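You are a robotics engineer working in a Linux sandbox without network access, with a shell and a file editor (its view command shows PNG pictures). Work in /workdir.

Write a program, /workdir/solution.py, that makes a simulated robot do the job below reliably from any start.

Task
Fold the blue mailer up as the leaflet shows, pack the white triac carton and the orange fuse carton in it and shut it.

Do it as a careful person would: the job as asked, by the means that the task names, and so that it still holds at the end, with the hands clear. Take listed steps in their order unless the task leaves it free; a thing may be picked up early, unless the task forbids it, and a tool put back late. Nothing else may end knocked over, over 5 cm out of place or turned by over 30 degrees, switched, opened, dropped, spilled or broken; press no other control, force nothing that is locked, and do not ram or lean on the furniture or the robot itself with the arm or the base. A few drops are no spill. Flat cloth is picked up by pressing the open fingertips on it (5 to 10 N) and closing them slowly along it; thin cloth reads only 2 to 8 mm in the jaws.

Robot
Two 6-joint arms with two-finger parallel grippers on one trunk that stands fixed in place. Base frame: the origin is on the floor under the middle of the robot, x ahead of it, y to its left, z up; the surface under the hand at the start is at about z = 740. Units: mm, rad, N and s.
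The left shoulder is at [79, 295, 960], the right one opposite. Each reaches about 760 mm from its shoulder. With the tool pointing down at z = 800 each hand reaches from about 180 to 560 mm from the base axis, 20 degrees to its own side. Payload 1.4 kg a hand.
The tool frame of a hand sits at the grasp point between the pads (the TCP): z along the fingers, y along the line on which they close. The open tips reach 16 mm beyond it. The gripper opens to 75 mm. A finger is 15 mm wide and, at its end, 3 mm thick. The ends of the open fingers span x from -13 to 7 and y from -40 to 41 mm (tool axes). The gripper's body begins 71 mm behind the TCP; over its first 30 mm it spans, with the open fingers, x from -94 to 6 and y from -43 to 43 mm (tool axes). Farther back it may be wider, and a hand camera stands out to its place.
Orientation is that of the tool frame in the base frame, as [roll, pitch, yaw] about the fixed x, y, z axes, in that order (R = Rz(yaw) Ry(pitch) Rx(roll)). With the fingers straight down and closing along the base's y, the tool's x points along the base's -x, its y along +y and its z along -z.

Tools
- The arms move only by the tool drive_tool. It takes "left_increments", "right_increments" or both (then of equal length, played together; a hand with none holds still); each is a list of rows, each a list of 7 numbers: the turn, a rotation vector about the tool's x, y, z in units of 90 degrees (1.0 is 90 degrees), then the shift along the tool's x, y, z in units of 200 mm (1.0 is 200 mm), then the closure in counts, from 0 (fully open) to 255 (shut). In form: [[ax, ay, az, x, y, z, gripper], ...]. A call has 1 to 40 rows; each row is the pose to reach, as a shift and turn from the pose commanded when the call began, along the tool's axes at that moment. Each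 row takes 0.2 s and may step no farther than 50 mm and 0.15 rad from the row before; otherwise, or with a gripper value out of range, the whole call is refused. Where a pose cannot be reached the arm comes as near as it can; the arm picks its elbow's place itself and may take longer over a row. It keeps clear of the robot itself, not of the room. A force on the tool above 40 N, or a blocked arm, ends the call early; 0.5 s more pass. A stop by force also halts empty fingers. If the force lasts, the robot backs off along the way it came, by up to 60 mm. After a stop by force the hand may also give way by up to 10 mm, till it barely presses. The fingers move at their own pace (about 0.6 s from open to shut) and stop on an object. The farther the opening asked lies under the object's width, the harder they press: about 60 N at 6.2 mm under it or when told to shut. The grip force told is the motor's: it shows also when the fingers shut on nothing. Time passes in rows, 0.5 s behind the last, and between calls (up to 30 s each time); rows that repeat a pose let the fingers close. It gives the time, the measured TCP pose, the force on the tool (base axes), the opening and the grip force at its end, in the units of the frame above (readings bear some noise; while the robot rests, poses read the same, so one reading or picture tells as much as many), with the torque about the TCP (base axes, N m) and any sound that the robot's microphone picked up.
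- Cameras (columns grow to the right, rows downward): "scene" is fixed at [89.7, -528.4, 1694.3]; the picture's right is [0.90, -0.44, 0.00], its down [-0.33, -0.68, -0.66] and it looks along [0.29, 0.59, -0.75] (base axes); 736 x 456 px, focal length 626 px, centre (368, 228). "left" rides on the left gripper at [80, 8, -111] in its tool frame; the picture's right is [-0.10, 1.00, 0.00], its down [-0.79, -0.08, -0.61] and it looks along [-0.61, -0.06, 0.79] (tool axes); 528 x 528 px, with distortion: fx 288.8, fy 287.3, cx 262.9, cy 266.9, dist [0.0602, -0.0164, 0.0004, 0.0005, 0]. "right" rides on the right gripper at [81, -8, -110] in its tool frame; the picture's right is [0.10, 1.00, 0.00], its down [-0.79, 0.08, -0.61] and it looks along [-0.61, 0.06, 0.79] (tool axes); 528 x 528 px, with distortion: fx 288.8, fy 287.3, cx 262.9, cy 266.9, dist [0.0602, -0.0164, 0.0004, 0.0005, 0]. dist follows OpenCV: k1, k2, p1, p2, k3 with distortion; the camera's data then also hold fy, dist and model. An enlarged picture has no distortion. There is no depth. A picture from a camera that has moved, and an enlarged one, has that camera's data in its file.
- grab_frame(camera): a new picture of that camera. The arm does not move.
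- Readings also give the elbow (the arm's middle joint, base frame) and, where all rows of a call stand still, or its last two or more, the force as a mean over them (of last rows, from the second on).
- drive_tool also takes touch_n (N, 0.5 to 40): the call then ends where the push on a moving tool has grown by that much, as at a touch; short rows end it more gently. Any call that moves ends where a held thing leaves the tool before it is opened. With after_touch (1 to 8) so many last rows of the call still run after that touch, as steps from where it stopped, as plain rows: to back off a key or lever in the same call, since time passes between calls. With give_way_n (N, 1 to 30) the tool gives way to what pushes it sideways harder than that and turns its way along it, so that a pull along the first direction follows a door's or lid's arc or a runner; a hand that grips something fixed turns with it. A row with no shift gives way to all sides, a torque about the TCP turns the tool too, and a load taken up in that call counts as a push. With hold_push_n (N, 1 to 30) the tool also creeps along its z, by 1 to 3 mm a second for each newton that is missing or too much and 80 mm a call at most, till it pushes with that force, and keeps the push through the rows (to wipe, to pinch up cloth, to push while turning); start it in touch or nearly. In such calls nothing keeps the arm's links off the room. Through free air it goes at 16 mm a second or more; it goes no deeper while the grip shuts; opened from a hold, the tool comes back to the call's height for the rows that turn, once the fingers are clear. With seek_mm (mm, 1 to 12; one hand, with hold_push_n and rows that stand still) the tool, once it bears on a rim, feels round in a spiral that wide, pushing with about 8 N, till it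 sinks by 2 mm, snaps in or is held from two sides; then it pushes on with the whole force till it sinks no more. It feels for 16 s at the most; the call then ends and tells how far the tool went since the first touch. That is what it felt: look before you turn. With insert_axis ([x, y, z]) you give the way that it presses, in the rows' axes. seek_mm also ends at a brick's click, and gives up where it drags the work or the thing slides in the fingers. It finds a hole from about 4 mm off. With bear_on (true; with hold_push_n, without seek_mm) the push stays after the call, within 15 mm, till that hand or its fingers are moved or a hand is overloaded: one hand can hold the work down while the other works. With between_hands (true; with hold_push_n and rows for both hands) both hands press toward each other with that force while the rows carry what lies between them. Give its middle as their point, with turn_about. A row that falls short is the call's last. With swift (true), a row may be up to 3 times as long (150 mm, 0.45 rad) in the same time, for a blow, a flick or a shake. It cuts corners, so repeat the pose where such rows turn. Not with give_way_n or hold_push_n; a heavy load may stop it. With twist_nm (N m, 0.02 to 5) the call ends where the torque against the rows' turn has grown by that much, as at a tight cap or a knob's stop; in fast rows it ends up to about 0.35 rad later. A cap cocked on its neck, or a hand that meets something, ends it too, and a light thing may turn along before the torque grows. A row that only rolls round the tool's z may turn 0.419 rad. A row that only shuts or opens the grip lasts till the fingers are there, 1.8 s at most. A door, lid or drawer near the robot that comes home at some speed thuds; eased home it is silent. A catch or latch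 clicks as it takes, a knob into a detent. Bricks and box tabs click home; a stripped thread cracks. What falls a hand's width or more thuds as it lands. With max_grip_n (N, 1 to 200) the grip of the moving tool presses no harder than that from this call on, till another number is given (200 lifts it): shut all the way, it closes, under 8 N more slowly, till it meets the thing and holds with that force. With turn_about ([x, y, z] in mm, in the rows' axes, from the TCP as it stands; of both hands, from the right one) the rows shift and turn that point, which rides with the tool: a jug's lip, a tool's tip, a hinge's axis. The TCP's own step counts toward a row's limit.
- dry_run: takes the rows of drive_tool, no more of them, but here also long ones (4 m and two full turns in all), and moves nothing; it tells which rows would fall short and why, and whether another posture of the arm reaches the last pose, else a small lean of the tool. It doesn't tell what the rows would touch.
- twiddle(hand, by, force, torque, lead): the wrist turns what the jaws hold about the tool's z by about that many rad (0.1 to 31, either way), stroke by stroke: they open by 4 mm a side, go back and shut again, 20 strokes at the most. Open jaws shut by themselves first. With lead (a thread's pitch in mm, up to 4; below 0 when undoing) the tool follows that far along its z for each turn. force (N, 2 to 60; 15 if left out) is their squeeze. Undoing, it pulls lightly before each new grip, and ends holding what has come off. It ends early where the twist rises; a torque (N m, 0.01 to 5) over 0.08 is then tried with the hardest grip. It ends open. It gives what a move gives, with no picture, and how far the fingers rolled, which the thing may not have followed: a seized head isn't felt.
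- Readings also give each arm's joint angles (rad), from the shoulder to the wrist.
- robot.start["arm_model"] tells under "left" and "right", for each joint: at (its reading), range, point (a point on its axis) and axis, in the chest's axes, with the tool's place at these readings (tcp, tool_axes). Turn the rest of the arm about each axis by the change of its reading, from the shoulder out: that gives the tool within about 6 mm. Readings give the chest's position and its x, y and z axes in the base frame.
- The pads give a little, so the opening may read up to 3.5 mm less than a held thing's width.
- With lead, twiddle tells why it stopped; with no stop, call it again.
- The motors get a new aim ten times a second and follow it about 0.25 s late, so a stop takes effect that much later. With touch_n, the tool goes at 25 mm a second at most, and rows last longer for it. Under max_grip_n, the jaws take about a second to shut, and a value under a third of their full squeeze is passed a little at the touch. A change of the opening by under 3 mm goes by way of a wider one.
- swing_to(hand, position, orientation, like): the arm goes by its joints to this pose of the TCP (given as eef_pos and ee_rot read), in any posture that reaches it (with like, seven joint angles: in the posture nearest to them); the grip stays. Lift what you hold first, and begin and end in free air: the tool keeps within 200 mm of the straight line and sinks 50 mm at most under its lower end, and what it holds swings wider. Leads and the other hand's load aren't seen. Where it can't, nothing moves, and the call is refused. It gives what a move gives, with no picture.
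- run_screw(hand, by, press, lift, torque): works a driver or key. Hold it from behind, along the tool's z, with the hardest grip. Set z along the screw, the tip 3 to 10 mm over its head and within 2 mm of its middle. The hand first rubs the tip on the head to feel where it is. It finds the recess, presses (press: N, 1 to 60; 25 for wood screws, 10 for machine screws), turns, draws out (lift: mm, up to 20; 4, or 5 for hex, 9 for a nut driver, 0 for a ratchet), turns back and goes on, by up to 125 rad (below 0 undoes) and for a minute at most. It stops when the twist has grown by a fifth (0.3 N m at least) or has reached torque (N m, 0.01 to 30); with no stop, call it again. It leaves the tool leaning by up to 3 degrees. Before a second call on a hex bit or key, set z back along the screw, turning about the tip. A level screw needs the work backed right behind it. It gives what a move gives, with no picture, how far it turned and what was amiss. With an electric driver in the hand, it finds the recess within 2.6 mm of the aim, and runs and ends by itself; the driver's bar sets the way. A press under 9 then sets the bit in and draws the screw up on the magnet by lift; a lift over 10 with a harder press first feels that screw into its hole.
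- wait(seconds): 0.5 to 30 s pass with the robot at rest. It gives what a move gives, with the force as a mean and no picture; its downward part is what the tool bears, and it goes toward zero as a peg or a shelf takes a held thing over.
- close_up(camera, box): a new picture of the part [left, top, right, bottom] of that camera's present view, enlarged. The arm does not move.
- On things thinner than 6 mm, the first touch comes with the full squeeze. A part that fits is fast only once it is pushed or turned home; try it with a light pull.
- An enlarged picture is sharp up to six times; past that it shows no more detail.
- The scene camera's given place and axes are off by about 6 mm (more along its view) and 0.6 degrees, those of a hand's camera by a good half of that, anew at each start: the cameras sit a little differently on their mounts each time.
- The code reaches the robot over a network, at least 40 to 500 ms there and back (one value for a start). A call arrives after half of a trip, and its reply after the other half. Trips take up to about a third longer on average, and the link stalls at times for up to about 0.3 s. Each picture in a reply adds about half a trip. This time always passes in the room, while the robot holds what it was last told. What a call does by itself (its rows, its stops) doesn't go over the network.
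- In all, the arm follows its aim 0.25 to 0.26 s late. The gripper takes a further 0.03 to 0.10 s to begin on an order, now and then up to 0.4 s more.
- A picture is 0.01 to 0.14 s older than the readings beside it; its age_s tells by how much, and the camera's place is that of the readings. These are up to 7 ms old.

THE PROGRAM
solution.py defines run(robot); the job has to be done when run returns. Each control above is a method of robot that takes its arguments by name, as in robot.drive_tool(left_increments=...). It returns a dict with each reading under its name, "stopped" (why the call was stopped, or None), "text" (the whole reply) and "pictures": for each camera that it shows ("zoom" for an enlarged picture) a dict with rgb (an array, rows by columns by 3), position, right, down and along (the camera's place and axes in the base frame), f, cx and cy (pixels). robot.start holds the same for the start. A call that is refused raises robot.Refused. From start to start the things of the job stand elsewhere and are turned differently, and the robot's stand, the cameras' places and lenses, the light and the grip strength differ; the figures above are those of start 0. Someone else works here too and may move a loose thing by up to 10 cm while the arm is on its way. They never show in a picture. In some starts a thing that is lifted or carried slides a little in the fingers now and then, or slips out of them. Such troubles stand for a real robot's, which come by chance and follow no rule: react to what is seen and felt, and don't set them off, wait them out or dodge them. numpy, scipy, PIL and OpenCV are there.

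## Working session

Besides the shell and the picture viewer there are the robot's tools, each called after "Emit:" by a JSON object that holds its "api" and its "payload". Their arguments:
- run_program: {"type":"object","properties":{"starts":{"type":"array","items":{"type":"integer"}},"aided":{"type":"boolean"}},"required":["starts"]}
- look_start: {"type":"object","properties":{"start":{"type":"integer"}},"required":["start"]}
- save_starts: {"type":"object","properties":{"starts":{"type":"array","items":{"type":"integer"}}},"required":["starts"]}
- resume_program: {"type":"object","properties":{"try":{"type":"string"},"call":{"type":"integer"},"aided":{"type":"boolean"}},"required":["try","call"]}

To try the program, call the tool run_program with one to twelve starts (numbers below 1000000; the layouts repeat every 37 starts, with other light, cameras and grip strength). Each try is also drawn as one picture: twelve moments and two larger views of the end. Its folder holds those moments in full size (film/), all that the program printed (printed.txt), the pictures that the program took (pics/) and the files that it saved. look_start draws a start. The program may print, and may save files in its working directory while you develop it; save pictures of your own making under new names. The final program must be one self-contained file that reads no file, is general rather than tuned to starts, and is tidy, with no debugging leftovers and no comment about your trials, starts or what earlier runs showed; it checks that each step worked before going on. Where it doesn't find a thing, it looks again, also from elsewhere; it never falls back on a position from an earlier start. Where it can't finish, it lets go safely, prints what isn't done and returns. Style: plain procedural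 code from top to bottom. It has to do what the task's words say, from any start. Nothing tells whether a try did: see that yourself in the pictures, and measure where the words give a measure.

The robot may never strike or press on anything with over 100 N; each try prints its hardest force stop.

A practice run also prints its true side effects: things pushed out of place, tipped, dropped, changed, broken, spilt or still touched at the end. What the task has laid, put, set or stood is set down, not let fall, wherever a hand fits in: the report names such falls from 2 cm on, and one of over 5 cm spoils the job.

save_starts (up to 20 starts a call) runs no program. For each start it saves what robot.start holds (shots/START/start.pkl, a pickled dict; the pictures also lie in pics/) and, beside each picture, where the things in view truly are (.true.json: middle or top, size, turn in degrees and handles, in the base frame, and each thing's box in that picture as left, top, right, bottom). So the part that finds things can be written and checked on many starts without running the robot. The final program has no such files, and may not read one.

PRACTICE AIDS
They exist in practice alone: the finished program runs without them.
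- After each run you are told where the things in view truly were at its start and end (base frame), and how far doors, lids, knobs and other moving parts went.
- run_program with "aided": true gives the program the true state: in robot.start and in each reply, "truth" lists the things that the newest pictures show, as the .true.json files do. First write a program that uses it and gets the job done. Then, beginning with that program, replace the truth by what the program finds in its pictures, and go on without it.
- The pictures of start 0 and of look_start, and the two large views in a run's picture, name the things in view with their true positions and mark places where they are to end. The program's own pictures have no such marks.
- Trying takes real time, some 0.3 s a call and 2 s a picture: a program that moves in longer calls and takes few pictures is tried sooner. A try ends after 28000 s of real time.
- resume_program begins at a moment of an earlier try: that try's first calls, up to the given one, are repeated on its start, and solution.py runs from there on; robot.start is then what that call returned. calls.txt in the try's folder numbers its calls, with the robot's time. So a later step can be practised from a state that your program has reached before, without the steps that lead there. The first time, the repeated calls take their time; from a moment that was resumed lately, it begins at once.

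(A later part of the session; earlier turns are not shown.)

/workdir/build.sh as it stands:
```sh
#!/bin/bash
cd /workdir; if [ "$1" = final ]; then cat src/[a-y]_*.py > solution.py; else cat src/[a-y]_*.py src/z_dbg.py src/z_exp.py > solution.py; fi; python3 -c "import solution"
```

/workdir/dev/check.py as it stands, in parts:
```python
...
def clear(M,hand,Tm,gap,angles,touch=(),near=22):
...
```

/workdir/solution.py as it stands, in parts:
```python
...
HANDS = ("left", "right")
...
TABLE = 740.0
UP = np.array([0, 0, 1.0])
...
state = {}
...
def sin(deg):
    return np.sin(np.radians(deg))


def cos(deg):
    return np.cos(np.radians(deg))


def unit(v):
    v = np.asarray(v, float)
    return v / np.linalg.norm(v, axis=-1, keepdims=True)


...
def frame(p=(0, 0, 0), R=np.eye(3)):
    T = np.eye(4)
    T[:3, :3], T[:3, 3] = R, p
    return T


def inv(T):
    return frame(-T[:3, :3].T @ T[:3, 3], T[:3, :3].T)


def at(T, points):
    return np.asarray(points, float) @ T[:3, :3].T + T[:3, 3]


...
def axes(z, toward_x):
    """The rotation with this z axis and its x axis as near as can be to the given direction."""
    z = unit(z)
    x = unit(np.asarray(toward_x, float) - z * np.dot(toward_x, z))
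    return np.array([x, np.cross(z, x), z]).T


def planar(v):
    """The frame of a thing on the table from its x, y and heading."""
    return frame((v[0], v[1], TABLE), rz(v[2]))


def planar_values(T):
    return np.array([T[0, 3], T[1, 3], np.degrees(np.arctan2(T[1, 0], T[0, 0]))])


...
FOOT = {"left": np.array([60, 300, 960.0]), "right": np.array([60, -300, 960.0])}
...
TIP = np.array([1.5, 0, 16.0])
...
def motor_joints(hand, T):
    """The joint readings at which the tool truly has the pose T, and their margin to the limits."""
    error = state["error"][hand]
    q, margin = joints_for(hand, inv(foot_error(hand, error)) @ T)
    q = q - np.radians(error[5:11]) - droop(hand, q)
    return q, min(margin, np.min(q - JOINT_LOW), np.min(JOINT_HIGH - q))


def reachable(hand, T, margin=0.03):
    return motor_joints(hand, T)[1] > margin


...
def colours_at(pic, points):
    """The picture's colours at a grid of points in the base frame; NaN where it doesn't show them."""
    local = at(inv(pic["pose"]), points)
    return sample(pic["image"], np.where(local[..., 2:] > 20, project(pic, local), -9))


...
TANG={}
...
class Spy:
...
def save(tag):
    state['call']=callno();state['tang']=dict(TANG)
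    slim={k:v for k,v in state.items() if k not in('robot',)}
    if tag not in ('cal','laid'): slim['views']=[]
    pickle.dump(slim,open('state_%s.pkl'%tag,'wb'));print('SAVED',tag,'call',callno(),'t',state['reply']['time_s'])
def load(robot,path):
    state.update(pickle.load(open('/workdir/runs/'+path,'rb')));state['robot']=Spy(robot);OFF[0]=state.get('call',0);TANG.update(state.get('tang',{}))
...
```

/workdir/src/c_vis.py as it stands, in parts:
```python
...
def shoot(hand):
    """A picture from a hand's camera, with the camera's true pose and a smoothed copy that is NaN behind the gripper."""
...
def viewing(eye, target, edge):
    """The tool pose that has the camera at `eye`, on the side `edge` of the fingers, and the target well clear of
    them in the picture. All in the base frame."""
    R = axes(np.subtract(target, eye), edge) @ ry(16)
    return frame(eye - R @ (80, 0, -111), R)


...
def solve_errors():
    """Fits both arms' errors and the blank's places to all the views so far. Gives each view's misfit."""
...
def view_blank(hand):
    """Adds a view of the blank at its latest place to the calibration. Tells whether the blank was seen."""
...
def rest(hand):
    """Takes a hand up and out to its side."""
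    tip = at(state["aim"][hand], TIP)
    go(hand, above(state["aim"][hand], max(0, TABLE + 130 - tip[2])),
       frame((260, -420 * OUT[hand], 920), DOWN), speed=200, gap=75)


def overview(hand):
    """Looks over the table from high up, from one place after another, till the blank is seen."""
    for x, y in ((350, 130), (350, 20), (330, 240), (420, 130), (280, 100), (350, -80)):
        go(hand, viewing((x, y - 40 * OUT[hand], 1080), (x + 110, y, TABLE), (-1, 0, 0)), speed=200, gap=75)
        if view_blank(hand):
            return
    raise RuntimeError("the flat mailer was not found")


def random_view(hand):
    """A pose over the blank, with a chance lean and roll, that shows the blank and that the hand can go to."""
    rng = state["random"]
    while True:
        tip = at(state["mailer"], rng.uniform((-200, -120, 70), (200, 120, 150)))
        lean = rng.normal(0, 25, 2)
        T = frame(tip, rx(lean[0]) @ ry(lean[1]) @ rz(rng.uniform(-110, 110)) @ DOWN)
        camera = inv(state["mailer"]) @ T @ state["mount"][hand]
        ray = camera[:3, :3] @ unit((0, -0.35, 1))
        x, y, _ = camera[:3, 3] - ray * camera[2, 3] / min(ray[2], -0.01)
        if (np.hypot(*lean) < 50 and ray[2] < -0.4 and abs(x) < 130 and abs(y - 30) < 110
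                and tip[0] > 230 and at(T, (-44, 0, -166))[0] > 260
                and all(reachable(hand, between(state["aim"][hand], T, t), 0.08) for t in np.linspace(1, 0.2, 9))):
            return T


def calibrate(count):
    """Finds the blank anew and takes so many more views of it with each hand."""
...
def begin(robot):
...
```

View /tmp/m1.png

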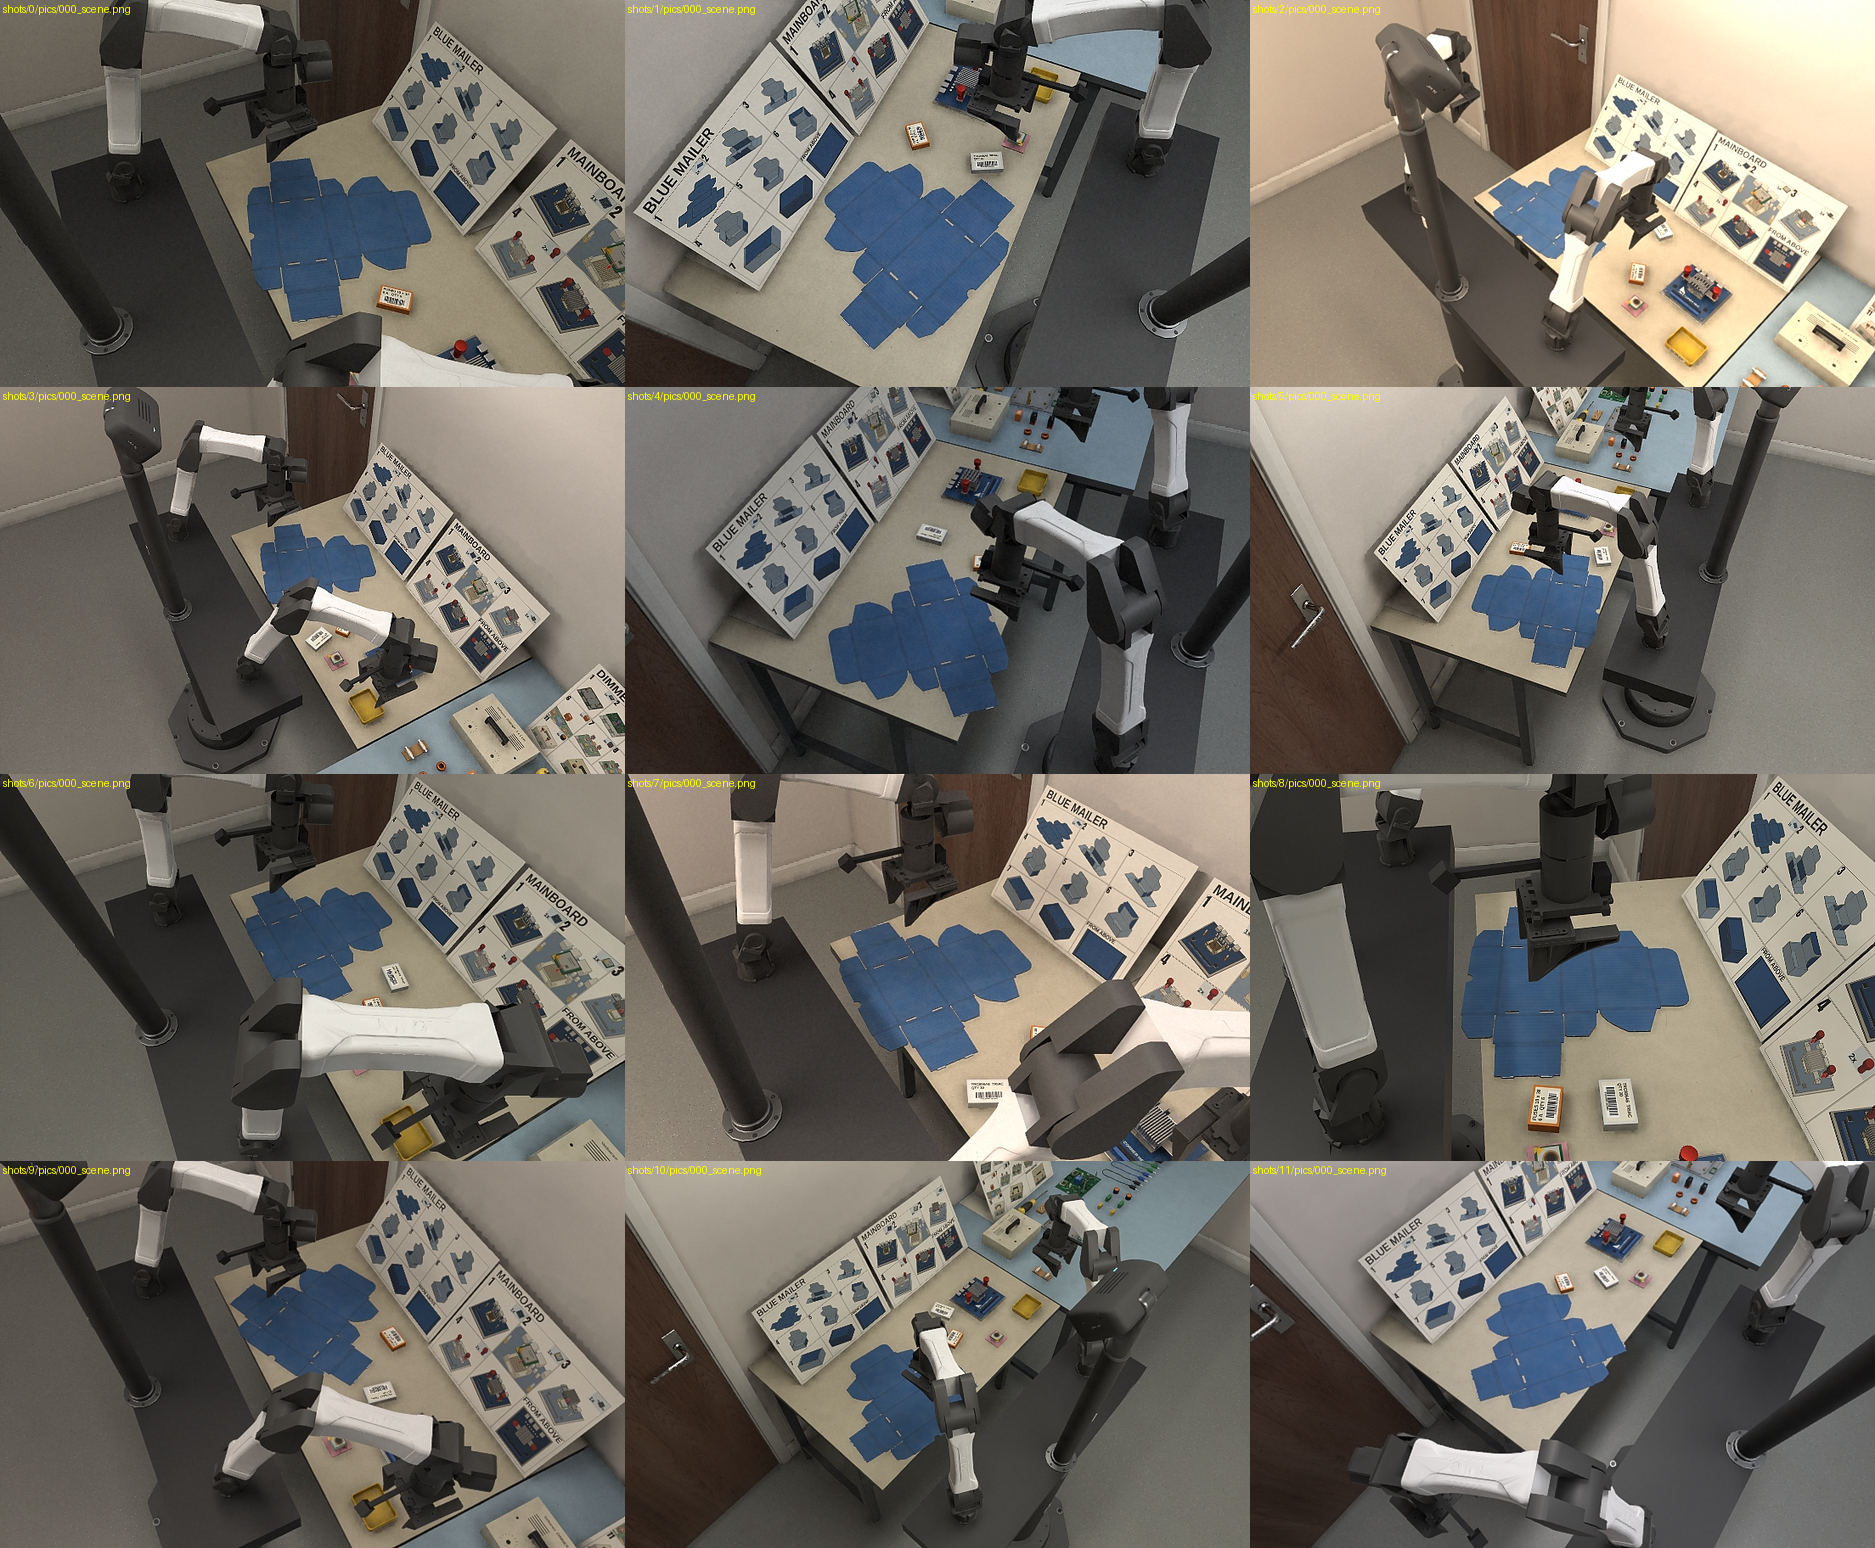

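```bash
cd /workdir && python3 - <<'E'
import re
s=open('src/c_vis.py').read()
old=s[s.index('def overview(hand):'):s.index('def random_view(hand):')]
new='''def look_at(hand, x, y, distance=330):
    """Takes a hand to where its camera looks at a spot of the table, as steeply as the arm allows."""
    target = np.array([x, y, TABLE])
    ahead = unit((target - FOOT[hand]) * (1, 1, 0))
    for slope in range(16, 70, 3):
        T = viewing(target + distance * (cos(slope) * UP - sin(slope) * ahead), target, -ahead)
        if reachable(hand, T, 0.1):
            break
    go(hand, T, speed=200, dwell=2, gap=75)


def overview(hand):
    """Looks over the table from high up, at one spot after another, till the blank is seen."""
    for x, y in ((420, 120), (380, 0), (380, 240), (520, 120), (300, 120)):
        look_at(hand, x, y)
        if view_blank(hand):
            return
    raise RuntimeError("the flat mailer was not found")


'''
open('src/c_vis.py','w').write(s.replace(old,new))
E
cat > src/z_exp.py <<'E'
def run(robot):
    begin(Spy(robot));VERBOSE[0]=False;t=time.process_time()
    rest('right');calibrate(4);print(solve_errors(),planar_values(state['mailer']),TANG.get('blue mailer'),state['camera shift'],'cpu',time.process_time()-t)
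    for x,y in ((300,360),):
        look_at('left',x,y);shoot('left')
    rest('left')
    for x,y in ((360,-150),(620,-150)):
        look_at('right',x,y);shoot('right')
    for n in ('white triac carton','orange fuse carton'):
        if n in TANG:
            x,y=TANG[n][:2];d=unit((x-60,y+300,0));r=np.hypot(x-60,y+300);lean=np.interp(r,[450,650],[0,35]);
            P=np.array([x,y,TABLE+70])-d*max(0,r-620);R=axes(d*sin(lean)-UP*cos(lean),-d)
            go('right',frame(P-R@TIP,R),speed=200,dwell=2);shoot('right')
    rest('right');save('cal')
E
./build.sh; cat > /tmp/t1.py <<'E'
import pickle
exec(open('/workdir/solution.py').read())
class R: pass
r=R();r.start=pickle.load(open('/workdir/shots/0/start.pkl','rb'));begin(r)
def go(h,T,**k): print(h,np.round(at(T,TIP)),'lean',np.degrees(np.arccos(-T[2,2])).round(),np.round(np.degrees(motor_joints(h,T)[0])),round(motor_joints(h,T)[1],2))
for h in HANDS:
    for x,y in ((420, 120), (380, 0), (380, 240), (520, 120), (300, 120)): look_at(h,x,y)
look_at('left',300,360);look_at('right',360,-150);look_at('right',620,-150)
E
python3 /tmp/t1.py
```

```text
left [409. 126. 930.] lean nan [-26.  39. -29.  -9.  -0.  -0.] 0.13
left [364.  15. 929.] lean 3.0 [-43.  43. -36.  -9.  -1.  -0.] 0.13
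left [368. 242. 930.] lean nan [-11.  20.  -1. -19.  -0.  -0.] 0.29
left [481. 135. 926.] lean 9.0 [-21.  46. -41. -14.  -0.  -0.] 0.2
left [290. 127. 930.] lean nan [-37.  14.   7. -21.  -0.  -0.] 0.32
right [380.  73. 921.] lean 15.0 [ 49.  50. -48. -18.   1.   0.] 0.12
right [364. -15. 929.] lean 3.0 [ 43.  43. -36.  -9.   1.   0.] 0.13
right [335. 164. 909.] lean 24.0 [ 59.  51. -46. -30.   1.  -0.] 0.14
right [454.  60. 909.] lean 24.0 [ 42.  50. -43. -31.   1.  -0.] 0.18
right [279.  83. 926.] lean 9.0 [ 60.  42. -35. -16.   1.   0.] 0.24
left [288. 357. 930.] lean nan [ 14.   3.  20. -22.   0.   0.] 0.35
right [ 349. -156.  930.] lean nan [ 26.  22.  -4. -18.   0.   0.] 0.28
right [ 552. -168.  917.] lean 18.0 [ 15.  52. -49. -21.   0.  -0.] 0.11/tmp/t1.py:5: RuntimeWarning: invalid value encountered in arccos
  def go(h,T,**k): print(h,np.round(at(T,TIP)),'lean',np.degrees(np.arccos(-T[2,2])).round(),np.round(np.degrees(motor_joints(h,T)[0])),round(motor_joints(h,T)[1],2))
```

Emit:
{"api": "run_program", "payload": {"starts": [0,1,2,3], "aided": true}}

```text
start 0: the program ran to its end; ended at 58 s after 35 calls; force stops 0; side effects: none; picture: runs/044_start0/film.png
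truly, at the start (base frame, mm): blue mailer middle [379.0, 131.0, 741.0], turned -107.0 degrees; blue mailer inside top [383.0, 130.0, 743.0], turned -107.0 degrees; orange fuse carton middle [470.0, -114.0, 749.0], turned -42.0 degrees; blue mailer left front ear middle [331.0, 266.0, 741.0], turned to -0.0 degrees (shut 90.0, open 0.0); cartridge fuse middle [369.0, -580.0, 751.0], turned -90.0 degrees; blue mailer front wall middle [296.0, 157.0, 741.0], turned to 0.0 degrees (shut 90.0, open 0.0); cartridge fuse middle [413.0, -580.0, 751.0], turned -90.0 degrees; fuse rest middle [390.0, -580.0, 745.0], turned -90.0 degrees; scrap tray middle [335.0, -405.0, 751.0], turned -90.0 degrees; blue mailer left outer wall middle [415.0, 250.0, 741.0], turned to -0.0 degrees (shut 90.0, open 0.0); blue mailer left wall top middle [425.0, 282.0, 741.0], turned to 0.0 degrees (shut 90.0, open 0.0); ring choke middle [365.0, -650.0, 746.0], turned -90.0 degrees; blue mailer left inner wall middle [435.0, 314.0, 741.0], turned to 0.0 degrees (shut 90.0, open 0.0); blue mailer left back ear middle [495.0, 216.0, 741.0], turned to 0.0 degrees (shut 90.0, open 0.0); ring choke middle [425.0, -650.0, 746.0], turned -90.0 degrees; blue mailer back wall middle [462.0, 106.0, 741.0], turned to -0.0 degrees (shut 90.0, open 0.0)
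truly, at the end (base frame, mm): blue mailer middle [379.0, 131.0, 741.0], turned -107.0 degrees; white triac carton middle [344.0, -134.0, 749.0], turned 2.0 degrees; blue mailer inside top [383.0, 130.0, 743.0], turned -107.0 degrees; orange fuse carton middle [470.0, -114.0, 749.0], turned -42.0 degrees; scrap tray middle [335.0, -405.0, 751.0], turned -90.0 degrees; blue mailer left front ear middle [331.0, 266.0, 741.0], turned to -0.0 degrees (shut 90.0, open 0.0); cartridge fuse middle [369.0, -580.0, 751.0], turned -90.0 degrees; scorched processor middle [335.0, -225.0, 757.0], turned -90.0 degrees; fuse rest middle [390.0, -580.0, 745.0], turned -90.0 degrees; blue mailer left inner wall middle [435.0, 314.0, 741.0], turned to 0.0 degrees (shut 90.0, open 0.0); cartridge fuse middle [413.0, -580.0, 751.0], turned -90.0 degrees; chip stand middle [335.0, -225.0, 747.0], turned -90.0 degrees; red thumb nut middle [503.0, -370.0, 790.0], turned -90.0 degrees; blue mailer left wall top middle [425.0, 282.0, 741.0], turned to 0.0 degrees (shut 90.0, open 0.0); blue mailer left outer wall middle [415.0, 250.0, 741.0], turned to -0.0 degrees (shut 90.0, open 0.0); finned cooler middle [503.0, -320.0, 780.0], turned -90.0 degrees
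truly, parts that move: blue mailer left front ear turns from 90 (shut) to 0 (open) degrees: -0 at the start, -0 to -0 on the way, -0 at the end; blue mailer front wall turns from 90 (shut) to 0 (open) degrees: 0 at the start, 0 to 0 on the way, 0 at the end; blue mailer left outer wall turns from 90 (shut) to 0 (open) degrees: -0 at the start, -0 to -0 on the way, -0 at the end; blue mailer left wall top turns from 90 (shut) to 0 (open) degrees: 0 at the start, 0 to 0 on the way, 0 at the end; blue mailer left inner wall turns from 90 (shut) to 0 (open) degrees: 0 at the start, 0 to 0 on the way, 0 at the end; blue mailer left back ear turns from 90 (shut) to 0 (open) degrees: 0 at the start, 0 to 0 on the way, 0 at the end; blue mailer back wall turns from 90 (shut) to 0 (open) degrees: -0 at the start, -0 to -0 on the way, -0 at the end; blue mailer right outer wall turns from 90 (shut) to 0 (open) degrees: -0 at the start, -0 to -0 on the way, -0 at the end
       white[344, -134, 749, 2, 0]
[1.  1.  2.2 1.2 1.7 1.4 1.1 0.9 0.4 2. ] [ 374.8  132.5 -106.8] [ 379.  131.  741. -107.    0.] {'left': array([-5.1,  3.5,  5.7]), 'right': array([-1.3,  0.3, -5. ])} cpu 2.444709957
SAVED cal call 35 t 58.0

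start 1: the program ran to its end; ended at 69 s after 35 calls; force stops 0; side effects: none; picture: runs/044_start1/film.png
truly, at the start (base frame, mm): blue mailer middle [400.0, 34.0, 741.0], turned -110.0 degrees; white triac carton middle [378.0, -233.0, 749.0], turned -153.0 degrees; blue mailer inside top [404.0, 32.0, 743.0], turned -110.0 degrees; orange fuse carton middle [561.0, -236.0, 749.0], turned -49.0 degrees; scorched processor middle [335.0, -325.0, 757.0], turned -90.0 degrees; blue mailer right inner wall middle [336.0, -146.0, 741.0], turned to 0.0 degrees (shut 90.0, open 0.0); chip stand middle [335.0, -325.0, 747.0], turned -90.0 degrees; blue mailer right wall top middle [347.0, -115.0, 741.0], turned to 0.0 degrees (shut 90.0, open 0.0); blue mailer right outer wall middle [358.0, -83.0, 741.0], turned to -0.0 degrees (shut 90.0, open 0.0); blue mailer right back ear middle [442.0, -103.0, 741.0], turned to 0.0 degrees (shut 90.0, open 0.0); red thumb nut middle [503.0, -370.0, 790.0], turned -90.0 degrees; blue mailer right front ear middle [281.0, -45.0, 741.0], turned to -0.0 degrees (shut 90.0, open 0.0); finned cooler middle [503.0, -420.0, 780.0], turned -90.0 degrees; blue mailer right lid wing middle [528.0, -123.0, 741.0], turned to 0.0 degrees (shut 90.0, open 0.0); mainboard middle [495.0, -420.0, 760.0], turned -90.0 degrees; red thumb nut middle [503.0, -470.0, 790.0], turned -90.0 degrees
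truly, at the end (base frame, mm): blue mailer middle [400.0, 34.0, 741.0], turned -110.0 degrees; white triac carton middle [378.0, -233.0, 749.0], turned -153.0 degrees; blue mailer inside top [404.0, 32.0, 743.0], turned -110.0 degrees; orange fuse carton middle [561.0, -236.0, 749.0], turned -49.0 degrees; scorched processor middle [335.0, -325.0, 757.0], turned -90.0 degrees; scrap tray middle [335.0, -505.0, 751.0], turned -90.0 degrees; chip stand middle [335.0, -325.0, 747.0], turned -90.0 degrees; red thumb nut middle [503.0, -370.0, 790.0], turned -90.0 degrees; red thumb nut middle [503.0, -470.0, 790.0], turned -90.0 degrees; finned cooler middle [503.0, -420.0, 780.0], turned -90.0 degrees; processor middle [503.0, -420.0, 764.0], turned -90.0 degrees; mainboard middle [495.0, -420.0, 760.0], turned -90.0 degrees; blue mailer left front ear middle [359.0, 171.0, 741.0], turned to -0.0 degrees (shut 90.0, open 0.0); cartridge fuse middle [369.0, -680.0, 751.0], turned -90.0 degrees; blue mailer right inner wall middle [336.0, -146.0, 741.0], turned to 0.0 degrees (shut 90.0, open 0.0); fuse rest middle [390.0, -680.0, 745.0], turned -90.0 degrees
truly, parts that move: blue mailer right inner wall turns from 90 (shut) to 0 (open) degrees: 0 at the start, 0 to 0 on the way, 0 at the end; blue mailer right wall top turns from 90 (shut) to 0 (open) degrees: 0 at the start, 0 to 0 on the way, 0 at the end; blue mailer right outer wall turns from 90 (shut) to 0 (open) degrees: -0 at the start, -0 to -0 on the way, -0 at the end; blue mailer right back ear turns from 90 (shut) to 0 (open) degrees: 0 at the start, 0 to 0 on the way, 0 at the end; blue mailer right front ear turns from 90 (shut) to 0 (open) degrees: -0 at the start, -0 to -0 on the way, -0 at the end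; blue mailer right lid wing turns from 90 (shut) to 0 (open) degrees: 0 at the start, 0 to 0 on the way, 0 at the end; blue mailer left inner wall turns from 90 (shut) to 0 (open) degrees: 0 at the start, 0 to 0 on the way, 0 at the end; blue mailer left front ear turns from 90 (shut) to 0 (open) degrees: -0 at the start, -0 to -0 on the way, -0 at the end
[1.3 1.6 1.8 1.9 1.4 1.1 0.5 1.3 1.  0.9] [ 402.    30.9 -110.6] [ 400.   34.  741. -110.    0.] {'left': array([ 2.1,  5.4, -4.5]), 'right': array([ 1.5,  1.3, -1.7])} cpu 2.822338165
SAVED cal call 35 t 69.1

start 2: the program ran to its end; ended at 68 s after 35 calls; force stops 0; side effects: none; picture: runs/044_start2/film.png
truly, at the start (base frame, mm): blue mailer middle [368.0, 98.0, 741.0], turned -85.0 degrees; white triac carton middle [603.0, -196.0, 749.0], turned 68.0 degrees; blue mailer inside top [372.0, 99.0, 743.0], turned -85.0 degrees; orange fuse carton middle [418.0, -261.0, 749.0], turned 35.0 degrees; scorched processor middle [335.0, -325.0, 757.0], turned -90.0 degrees; chip stand middle [335.0, -325.0, 747.0], turned -90.0 degrees; blue mailer right inner wall middle [383.0, -92.0, 741.0], turned to 0.0 degrees (shut 90.0, open 0.0); red thumb nut middle [503.0, -370.0, 790.0], turned -90.0 degrees; blue mailer right wall top middle [381.0, -59.0, 741.0], turned to 0.0 degrees (shut 90.0, open 0.0); blue mailer right outer wall middle [378.0, -25.0, 741.0], turned to -0.0 degrees (shut 90.0, open 0.0); finned cooler middle [503.0, -420.0, 780.0], turned -90.0 degrees; blue mailer right front ear middle [292.0, -23.0, 741.0], turned to -0.0 degrees (shut 90.0, open 0.0); mainboard middle [495.0, -420.0, 760.0], turned -90.0 degrees; red thumb nut middle [503.0, -470.0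, 790.0], turned -90.0 degrees; blue mailer right back ear middle [463.0, -9.0, 741.0], turned to 0.0 degrees (shut 90.0, open 0.0); blue mailer left inner wall middle [353.0, 289.0, 741.0], turned to 0.0 degrees (shut 90.0, open 0.0)
truly, at the end (base frame, mm): blue mailer middle [368.0, 98.0, 741.0], turned -85.0 degrees; blue mailer inside top [372.0, 99.0, 743.0], turned -85.0 degrees; orange fuse carton middle [418.0, -261.0, 749.0], turned 35.0 degrees; scorched processor middle [335.0, -325.0, 757.0], turned -90.0 degrees; scrap tray middle [335.0, -505.0, 751.0], turned -90.0 degrees; chip stand middle [335.0, -325.0, 747.0], turned -90.0 degrees; blue mailer left inner wall middle [353.0, 289.0, 741.0], turned to 0.0 degrees (shut 90.0, open 0.0); blue mailer left wall top middle [356.0, 256.0, 741.0], turned to 0.0 degrees (shut 90.0, open 0.0); red thumb nut middle [503.0, -470.0, 790.0], turned -90.0 degrees; red thumb nut middle [503.0, -370.0, 790.0], turned -90.0 degrees; finned cooler middle [503.0, -420.0, 780.0], turned -90.0 degrees; blue mailer left front ear middle [274.0, 206.0, 741.0], turned to -0.0 degrees (shut 90.0, open 0.0); processor middle [503.0, -420.0, 764.0], turned -90.0 degrees; blue mailer left outer wall middle [359.0, 222.0, 741.0], turned to -0.0 degrees (shut 90.0, open 0.0); mainboard middle [495.0, -420.0, 760.0], turned -90.0 degrees; cartridge fuse middle [369.0, -680.0, 751.0], turned -90.0 degrees
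truly, parts that move: blue mailer right inner wall turns from 90 (shut) to 0 (open) degrees: 0 at the start, 0 to 0 on the way, 0 at the end; blue mailer right wall top turns from 90 (shut) to 0 (open) degrees: 0 at the start, 0 to 0 on the way, 0 at the end; blue mailer right outer wall turns from 90 (shut) to 0 (open) degrees: -0 at the start, -0 to -0 on the way, -0 at the end; blue mailer right front ear turns from 90 (shut) to 0 (open) degrees: -0 at the start, -0 to -0 on the way, -0 at the end; blue mailer right back ear turns from 90 (shut) to 0 (open) degrees: 0 at the start, 0 to 0 on the way, 0 at the end; blue mailer left inner wall turns from 90 (shut) to 0 (open) degrees: 0 at the start, 0 to 0 on the way, 0 at the end; blue mailer left wall top turns from 90 (shut) to 0 (open) degrees: 0 at the start, 0 to 0 on the way, 0 at the end; blue mailer back wall turns from 90 (shut) to 0 (open) degrees: -0 at the start, -0 to -0 on the way, -0 at the end
[1.1 1.4 1.2 1.8 1.8 1.4 0.9 0.9 1.2 1.6] [364.3  98.5 -86.2] [368.  98. 741. -85.   0.] {'left': array([-3.6,  3.9,  2.5]), 'right': array([ 2.3, -3.4,  0.9])} cpu 2.3041490010000003
SAVED cal call 35 t 68.2

start 3: the program ran to its end; ended at 60 s after 35 calls; force stops 0; side effects: none; picture: runs/044_start3/film.png
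truly, at the start (base frame, mm): blue mailer middle [392.0, 69.0, 741.0], turned -108.0 degrees; white triac carton middle [323.0, -235.0, 749.0], turned -163.0 degrees; blue mailer inside top [395.0, 67.0, 743.0], turned -108.0 degrees; orange fuse carton middle [423.0, -233.0, 749.0], turned 35.0 degrees; scrap tray middle [335.0, -505.0, 751.0], turned -90.0 degrees; cartridge fuse middle [369.0, -680.0, 751.0], turned -90.0 degrees; blue mailer front wall middle [309.0, 96.0, 741.0], turned to 0.0 degrees (shut 90.0, open 0.0); fuse rest middle [390.0, -680.0, 745.0], turned -90.0 degrees; blue mailer left front ear middle [346.0, 205.0, 741.0], turned to -0.0 degrees (shut 90.0, open 0.0); cartridge fuse middle [413.0, -680.0, 751.0], turned -90.0 degrees; red thumb nut middle [503.0, -470.0, 790.0], turned -90.0 degrees; blue mailer left outer wall middle [431.0, 186.0, 741.0], turned to -0.0 degrees (shut 90.0, open 0.0); blue mailer right front ear middle [274.0, -14.0, 741.0], turned to -0.0 degrees (shut 90.0, open 0.0); ring choke middle [365.0, -750.0, 746.0], turned -90.0 degrees; blue mailer left wall top middle [441.0, 219.0, 741.0], turned to 0.0 degrees (shut 90.0, open 0.0); finned cooler middle [503.0, -420.0, 780.0], turned -90.0 degrees
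truly, at the end (base frame, mm): blue mailer middle [392.0, 69.0, 741.0], turned -108.0 degrees; white triac carton middle [323.0, -235.0, 749.0], turned -163.0 degrees; blue mailer inside top [395.0, 67.0, 743.0], turned -108.0 degrees; orange fuse carton middle [423.0, -233.0, 749.0], turned 35.0 degrees; scorched processor middle [335.0, -325.0, 757.0], turned -90.0 degrees; scrap tray middle [335.0, -505.0, 751.0], turned -90.0 degrees; chip stand middle [335.0, -325.0, 747.0], turned -90.0 degrees; red thumb nut middle [503.0, -470.0, 790.0], turned -90.0 degrees; red thumb nut middle [503.0, -370.0, 790.0], turned -90.0 degrees; finned cooler middle [503.0, -420.0, 780.0], turned -90.0 degrees; processor middle [503.0, -420.0, 764.0], turned -90.0 degrees; mainboard middle [495.0, -420.0, 760.0], turned -90.0 degrees; blue mailer left front ear middle [346.0, 205.0, 741.0], turned to -0.0 degrees (shut 90.0, open 0.0); blue mailer left inner wall middle [452.0, 250.0, 741.0], turned to 0.0 degrees (shut 90.0, open 0.0); blue mailer left wall top middle [441.0, 219.0, 741.0], turned to 0.0 degrees (shut 90.0, open 0.0); cartridge fuse middle [369.0, -680.0, 751.0], turned -90.0 degrees
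truly, parts that move: blue mailer front wall turns from 90 (shut) to 0 (open) degrees: 0 at the start, 0 to 0 on the way, 0 at the end; blue mailer left front ear turns from 90 (shut) to 0 (open) degrees: -0 at the start, -0 to -0 on the way, -0 at the end; blue mailer left outer wall turns from 90 (shut) to 0 (open) degrees: -0 at the start, -0 to -0 on the way, -0 at the end; blue mailer right front ear turns from 90 (shut) to 0 (open) degrees: -0 at the start, -0 to -0 on the way, -0 at the end; blue mailer left wall top turns from 90 (shut) to 0 (open) degrees: 0 at the start, 0 to 0 on the way, 0 at the end; blue mailer right outer wall turns from 90 (shut) to 0 (open) degrees: -0 at the start, -0 to -0 on the way, -0 at the end; blue mailer left back ear turns from 90 (shut) to 0 (open) degrees: 0 at the start, 0 to 0 on the way, 0 at the end; blue mailer back wall turns from 90 (shut) to 0 (open) degrees: -0 at the start, -0 to -0 on the way, -0 at the end
[1.9 0.9 0.6 1.2 3.1 1.8 1.2 1.6 1.5 2.3] [ 380.2   69.7 -108.2] [ 392.   69.  741. -108.    0.] {'left': array([ 0.2, -0.9,  0.2]), 'right': array([-1. , -0.3,  3.6])} cpu 2.670927541
SAVED cal call 35 t 59.8
```

```bash
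cd /workdir && cat > dev/shots.py <<'E'
import pickle,glob,sys,os
from PIL import Image,ImageDraw
def getshot(f):
    p=pickle.load(open(f,'rb'));h,w=p['rgb'].shape[:2]
    p['image']=cv2.GaussianBlur(p['rgb'].astype(np.float32),(0,0),0.6);p['image'][np.unpackbits(p['hidden'])[:h*w].reshape(h,w)>0]=np.nan
    p['file']=f;return p
def getstate(d,tag):
    state.clear();state.update(pickle.load(open('/workdir/runs/%s/state_%s.pkl'%(d,tag),'rb')))
def sheet(ims,cols,out='/tmp/m1.png',scale=1,labels=None):
    ims=[np.nan_to_num(i).clip(0,255).astype(np.uint8) for i in ims];ims=[np.dstack([i]*3) if i.ndim==2 else i for i in ims]
    ims=[cv2.resize(i,None,fx=scale,fy=scale,interpolation=cv2.INTER_AREA if scale<1 else cv2.INTER_LINEAR) for i in ims]
    h=max(i.shape[0] for i in ims);w=max(i.shape[1] for i in ims);S=Image.new('RGB',(w*cols,h*((len(ims)+cols-1)//cols)))
    for k,i in enumerate(ims):
        S.paste(Image.fromarray(i),(k%cols*w,k//cols*h))
        if labels: ImageDraw.Draw(S).text((k%cols*w+3,k//cols*h+2),str(labels[k]),fill=(255,255,0))
    S.save(out)
E
cat > /tmp/t2.py <<'E'
exec(open('/workdir/solution.py').read());exec(open('/workdir/dev/shots.py').read())
ims=[]
for s in range(4):
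    fs=sorted(glob.glob('/workdir/runs/044_start%d/shot*.pkl'%s))
    ims+=[getshot(f)['rgb'][:400] for f in [fs[0]]+fs[-5:]]
sheet(ims,6,scale=0.6)
E
python3 /tmp/t2.py
```

```text
(no output)
```

View /tmp/m1.png

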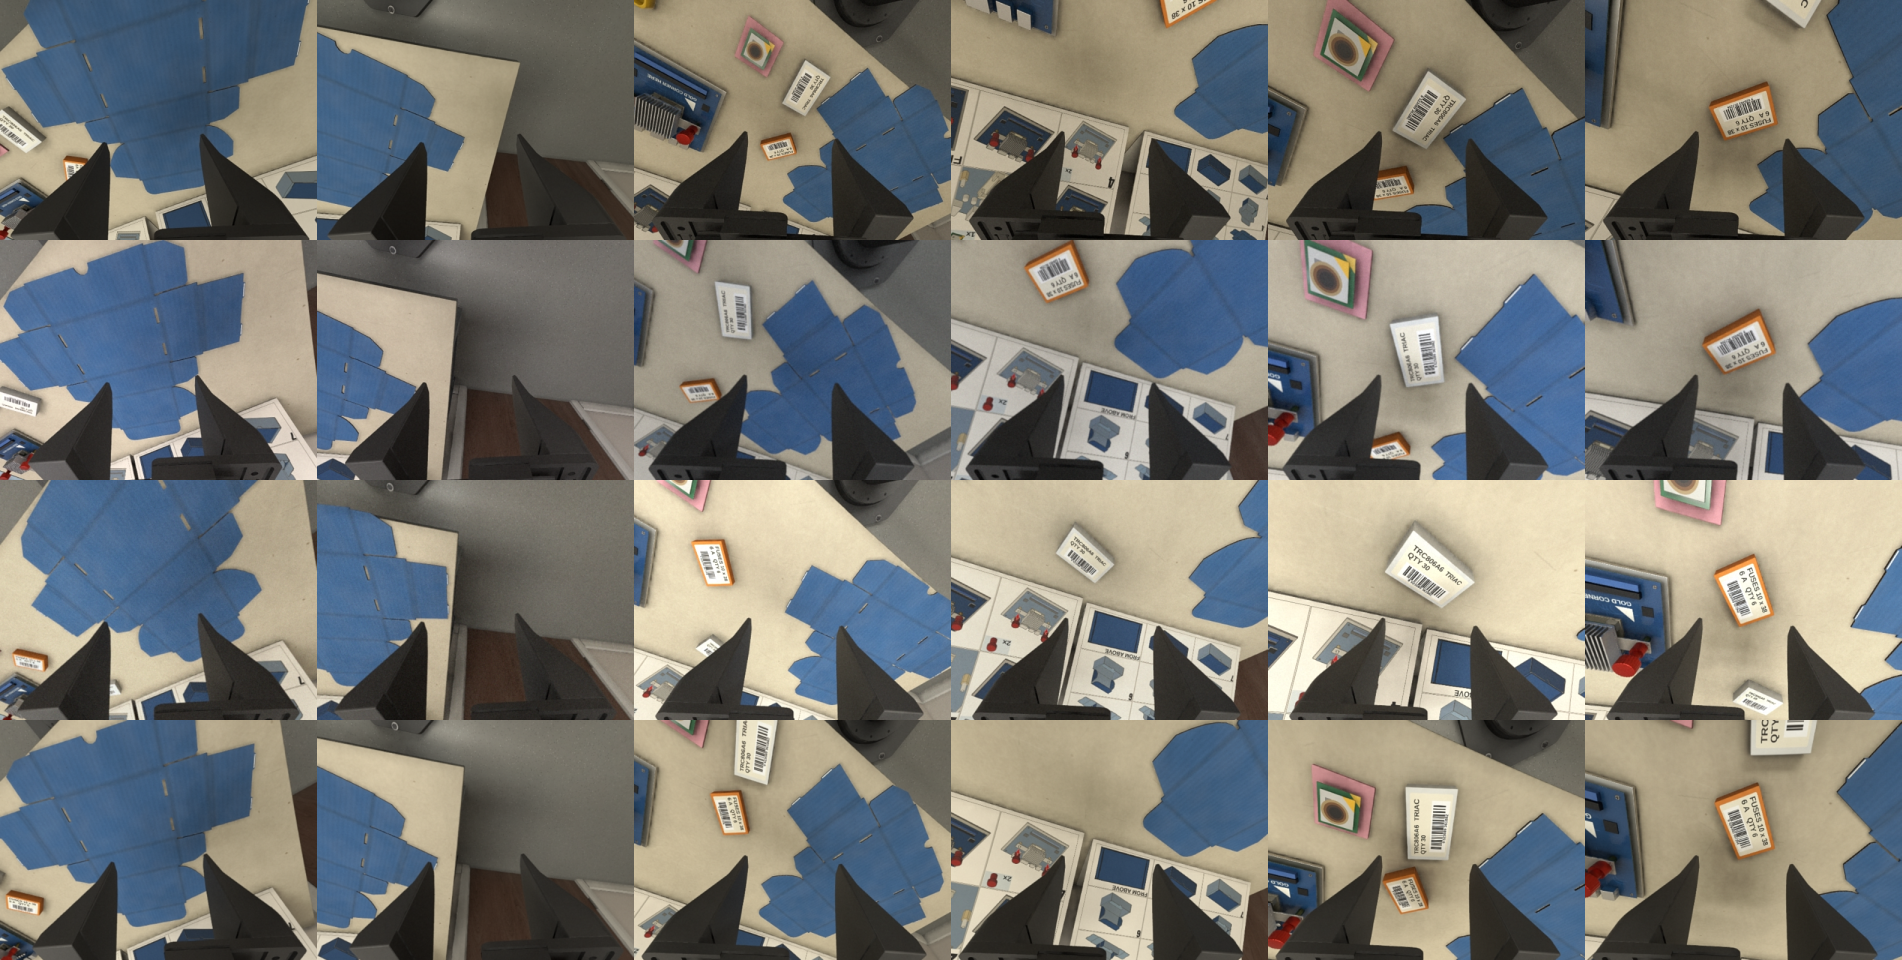

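```bash
cd /workdir && cat > /tmp/t2.py <<'E'
exec(open('/workdir/solution.py').read());exec(open('/workdir/dev/shots.py').read())
ims=[]
for k,n in ((-2,'white triac carton'),(-1,'orange fuse carton')):
  for s in range(4):
    getstate('044_start%d'%s,'cal');fs=sorted(glob.glob('/workdir/runs/044_start%d/shot*.pkl'%s));p=getshot(fs[k])
    t=p['tang'];off=state['mailer']@inv(planar(t['blue mailer'][[0,1,3]]));C=off@planar(t[n][[0,1,3]])
    g=np.arange(-55,55.1,0.25);G=np.stack(np.broadcast_arrays(g[None,:],-g[50:-50,None],18.),-1)
    im=colours_at(p,at(C,G));im=np.nan_to_num(im).astype(np.uint8).copy()
    for v in range(-50,51,10): cv2.line(im,(220+v*4,0),(220+v*4,6),(255,0,0));cv2.line(im,(0,170+v*4),(6,170+v*4),(255,0,0))
    ims.append(im)
sheet(ims,4)
E
python3 /tmp/t2.py
```

```text
(no output)
```

View /tmp/m1.png

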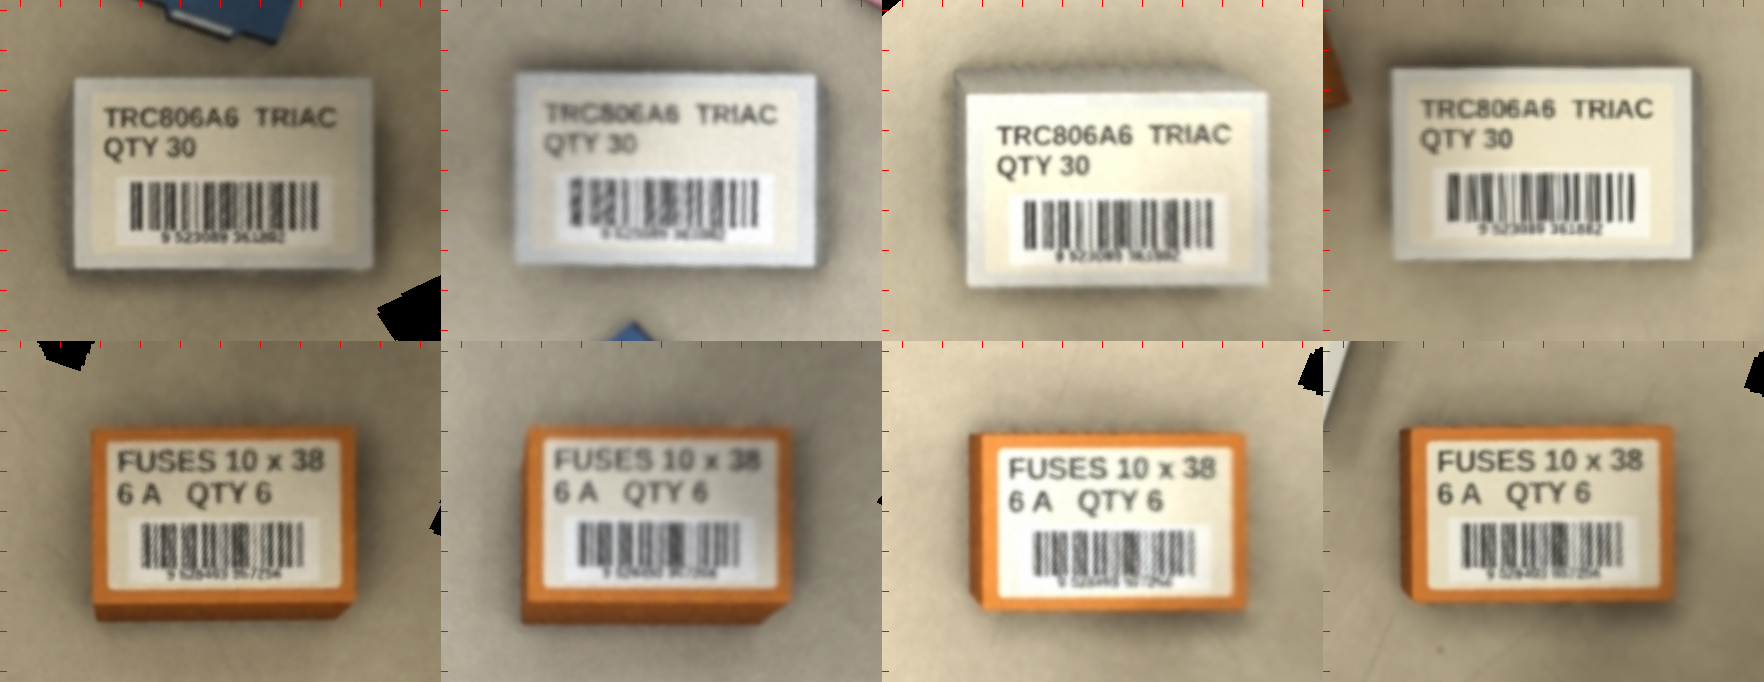

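```bash
cd /workdir && cat > /tmp/t3.py <<'E'
import json,glob,numpy as np,pickle
L={}
for s in range(20):
    T={}
    for f in glob.glob('shots/%d/pics/*.true.json'%s):
        d=json.load(open(f));d=d if isinstance(d,list) else d.get('things',d)
        for t in d: T[t['name']]=t
    for f in glob.glob('runs/*_start%d/shot*.pkl'%s):
        for t in pickle.load(open(f,'rb'))['truth']: T.setdefault(t['name'],t)
    g=lambda n:[int(T[n]['centre'][0]),int(T[n]['centre'][1]),int(T[n]['yaw'])] if n in T else None
    e=Y=None
    for n,(dx,dy) in (('scrap tray',(85,0)),('chip stand',(85,180)),('mainboard',(245,85)),('finned cooler',(253,85)),('fuse rest',(140,-175))):
        if g(n) and e is None: e,Y=g(n)[0]-dx,g(n)[1]-dy
    L[s]=dict(edge=e,Y=Y,blank=g('blue mailer'),white=g('white triac carton'),orange=g('orange fuse carton'))
    print(s,e,Y,'end',Y and Y+830,'chip',Y and (e+85,Y+180),L[s]['blank'],L[s]['white'],L[s]['orange'])
    for n in ('chip stand','mainboard','scorched processor'):
        if n in T and s==2: print(n,T[n]['size'])
pickle.dump(L,open('dev/layouts.pkl','wb'))
E
python3 /tmp/t3.py
```

```text
0 250 -405 end 425 chip (335, -225) [379, 131, -107] [344, -134, 2] [470, -114, -42]
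1 250 -505 end 325 chip (335, -325) [400, 34, -110] [378, -233, -153] [561, -236, -49]
2 250 -505 end 325 chip (335, -325) [368, 98, -85] [603, -196, 68] [418, -261, 35]
chip stand [56.0, 56.0, 15.0]
mainboard [150.0, 150.0, 41.0]
scorched processor [38.0, 38.0, 5.0]
3 250 -505 end 325 chip (335, -325) [392, 69, -108] [323, -235, -163] [423, -233, 35]
4 350 -505 end 325 chip (435, -325) [475, 79, -51] [632, -191, 2] [458, -148, 18]
5 250 -355 end 475 chip (335, -175) [368, 197, -80] [314, -40, 117] [589, 28, -171]
6 250 -405 end 425 chip (335, -225) [362, 169, -89] [530, -71, -101] [431, -131, -103]
7 250 -405 end 425 chip (335, -225) [334, 206, -95] [323, -107, -31] [479, -70, 49]
8 200 -505 end 325 chip (285, -325) [296, 40, -97] [394, -252, -95] [291, -244, 77]
9 250 -455 end 375 chip (335, -275) [396, 77, -65] [496, -202, 170] [618, -65, 93]
10 300 -455 end 375 chip (385, -275) [403, 125, -101] [602, -236, -163] [494, -170, 103]
11 350 -555 end 275 chip (435, -375) [490, 36, -123] [525, -308, 157] [621, -211, -34]
12 250 -405 end 425 chip (335, -225) [373, 213, -107] [450, -176, -105] [554, -33, -46]
13 250 -455 end 375 chip (335, -275) [394, 131, -93] [532, -106, 108] [369, -143, -178]
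14 250 -355 end 475 chip (335, -175) [353, 217, -89] [314, -62, -84] [563, -55, 113]
15 300 -505 end 325 chip (385, -325) [395, 89, -86] [431, -225, -122] [676, -140, 146]
16 250 -405 end 425 chip (335, -225) [344, 189, -91] [406, -176, -93] [537, -52, 33]
17 350 -505 end 325 chip (435, -325) [445, 59, -83] [737, -190, -68] [563, -239, 164]
18 300 -455 end 375 chip (385, -275) [444, 114, -94] [422, -176, -90] [607, -224, -84]
19 250 -405 end 425 chip (335, -225) [389, 195, -80] [512, -124, 123] [358, -125, -51]
```

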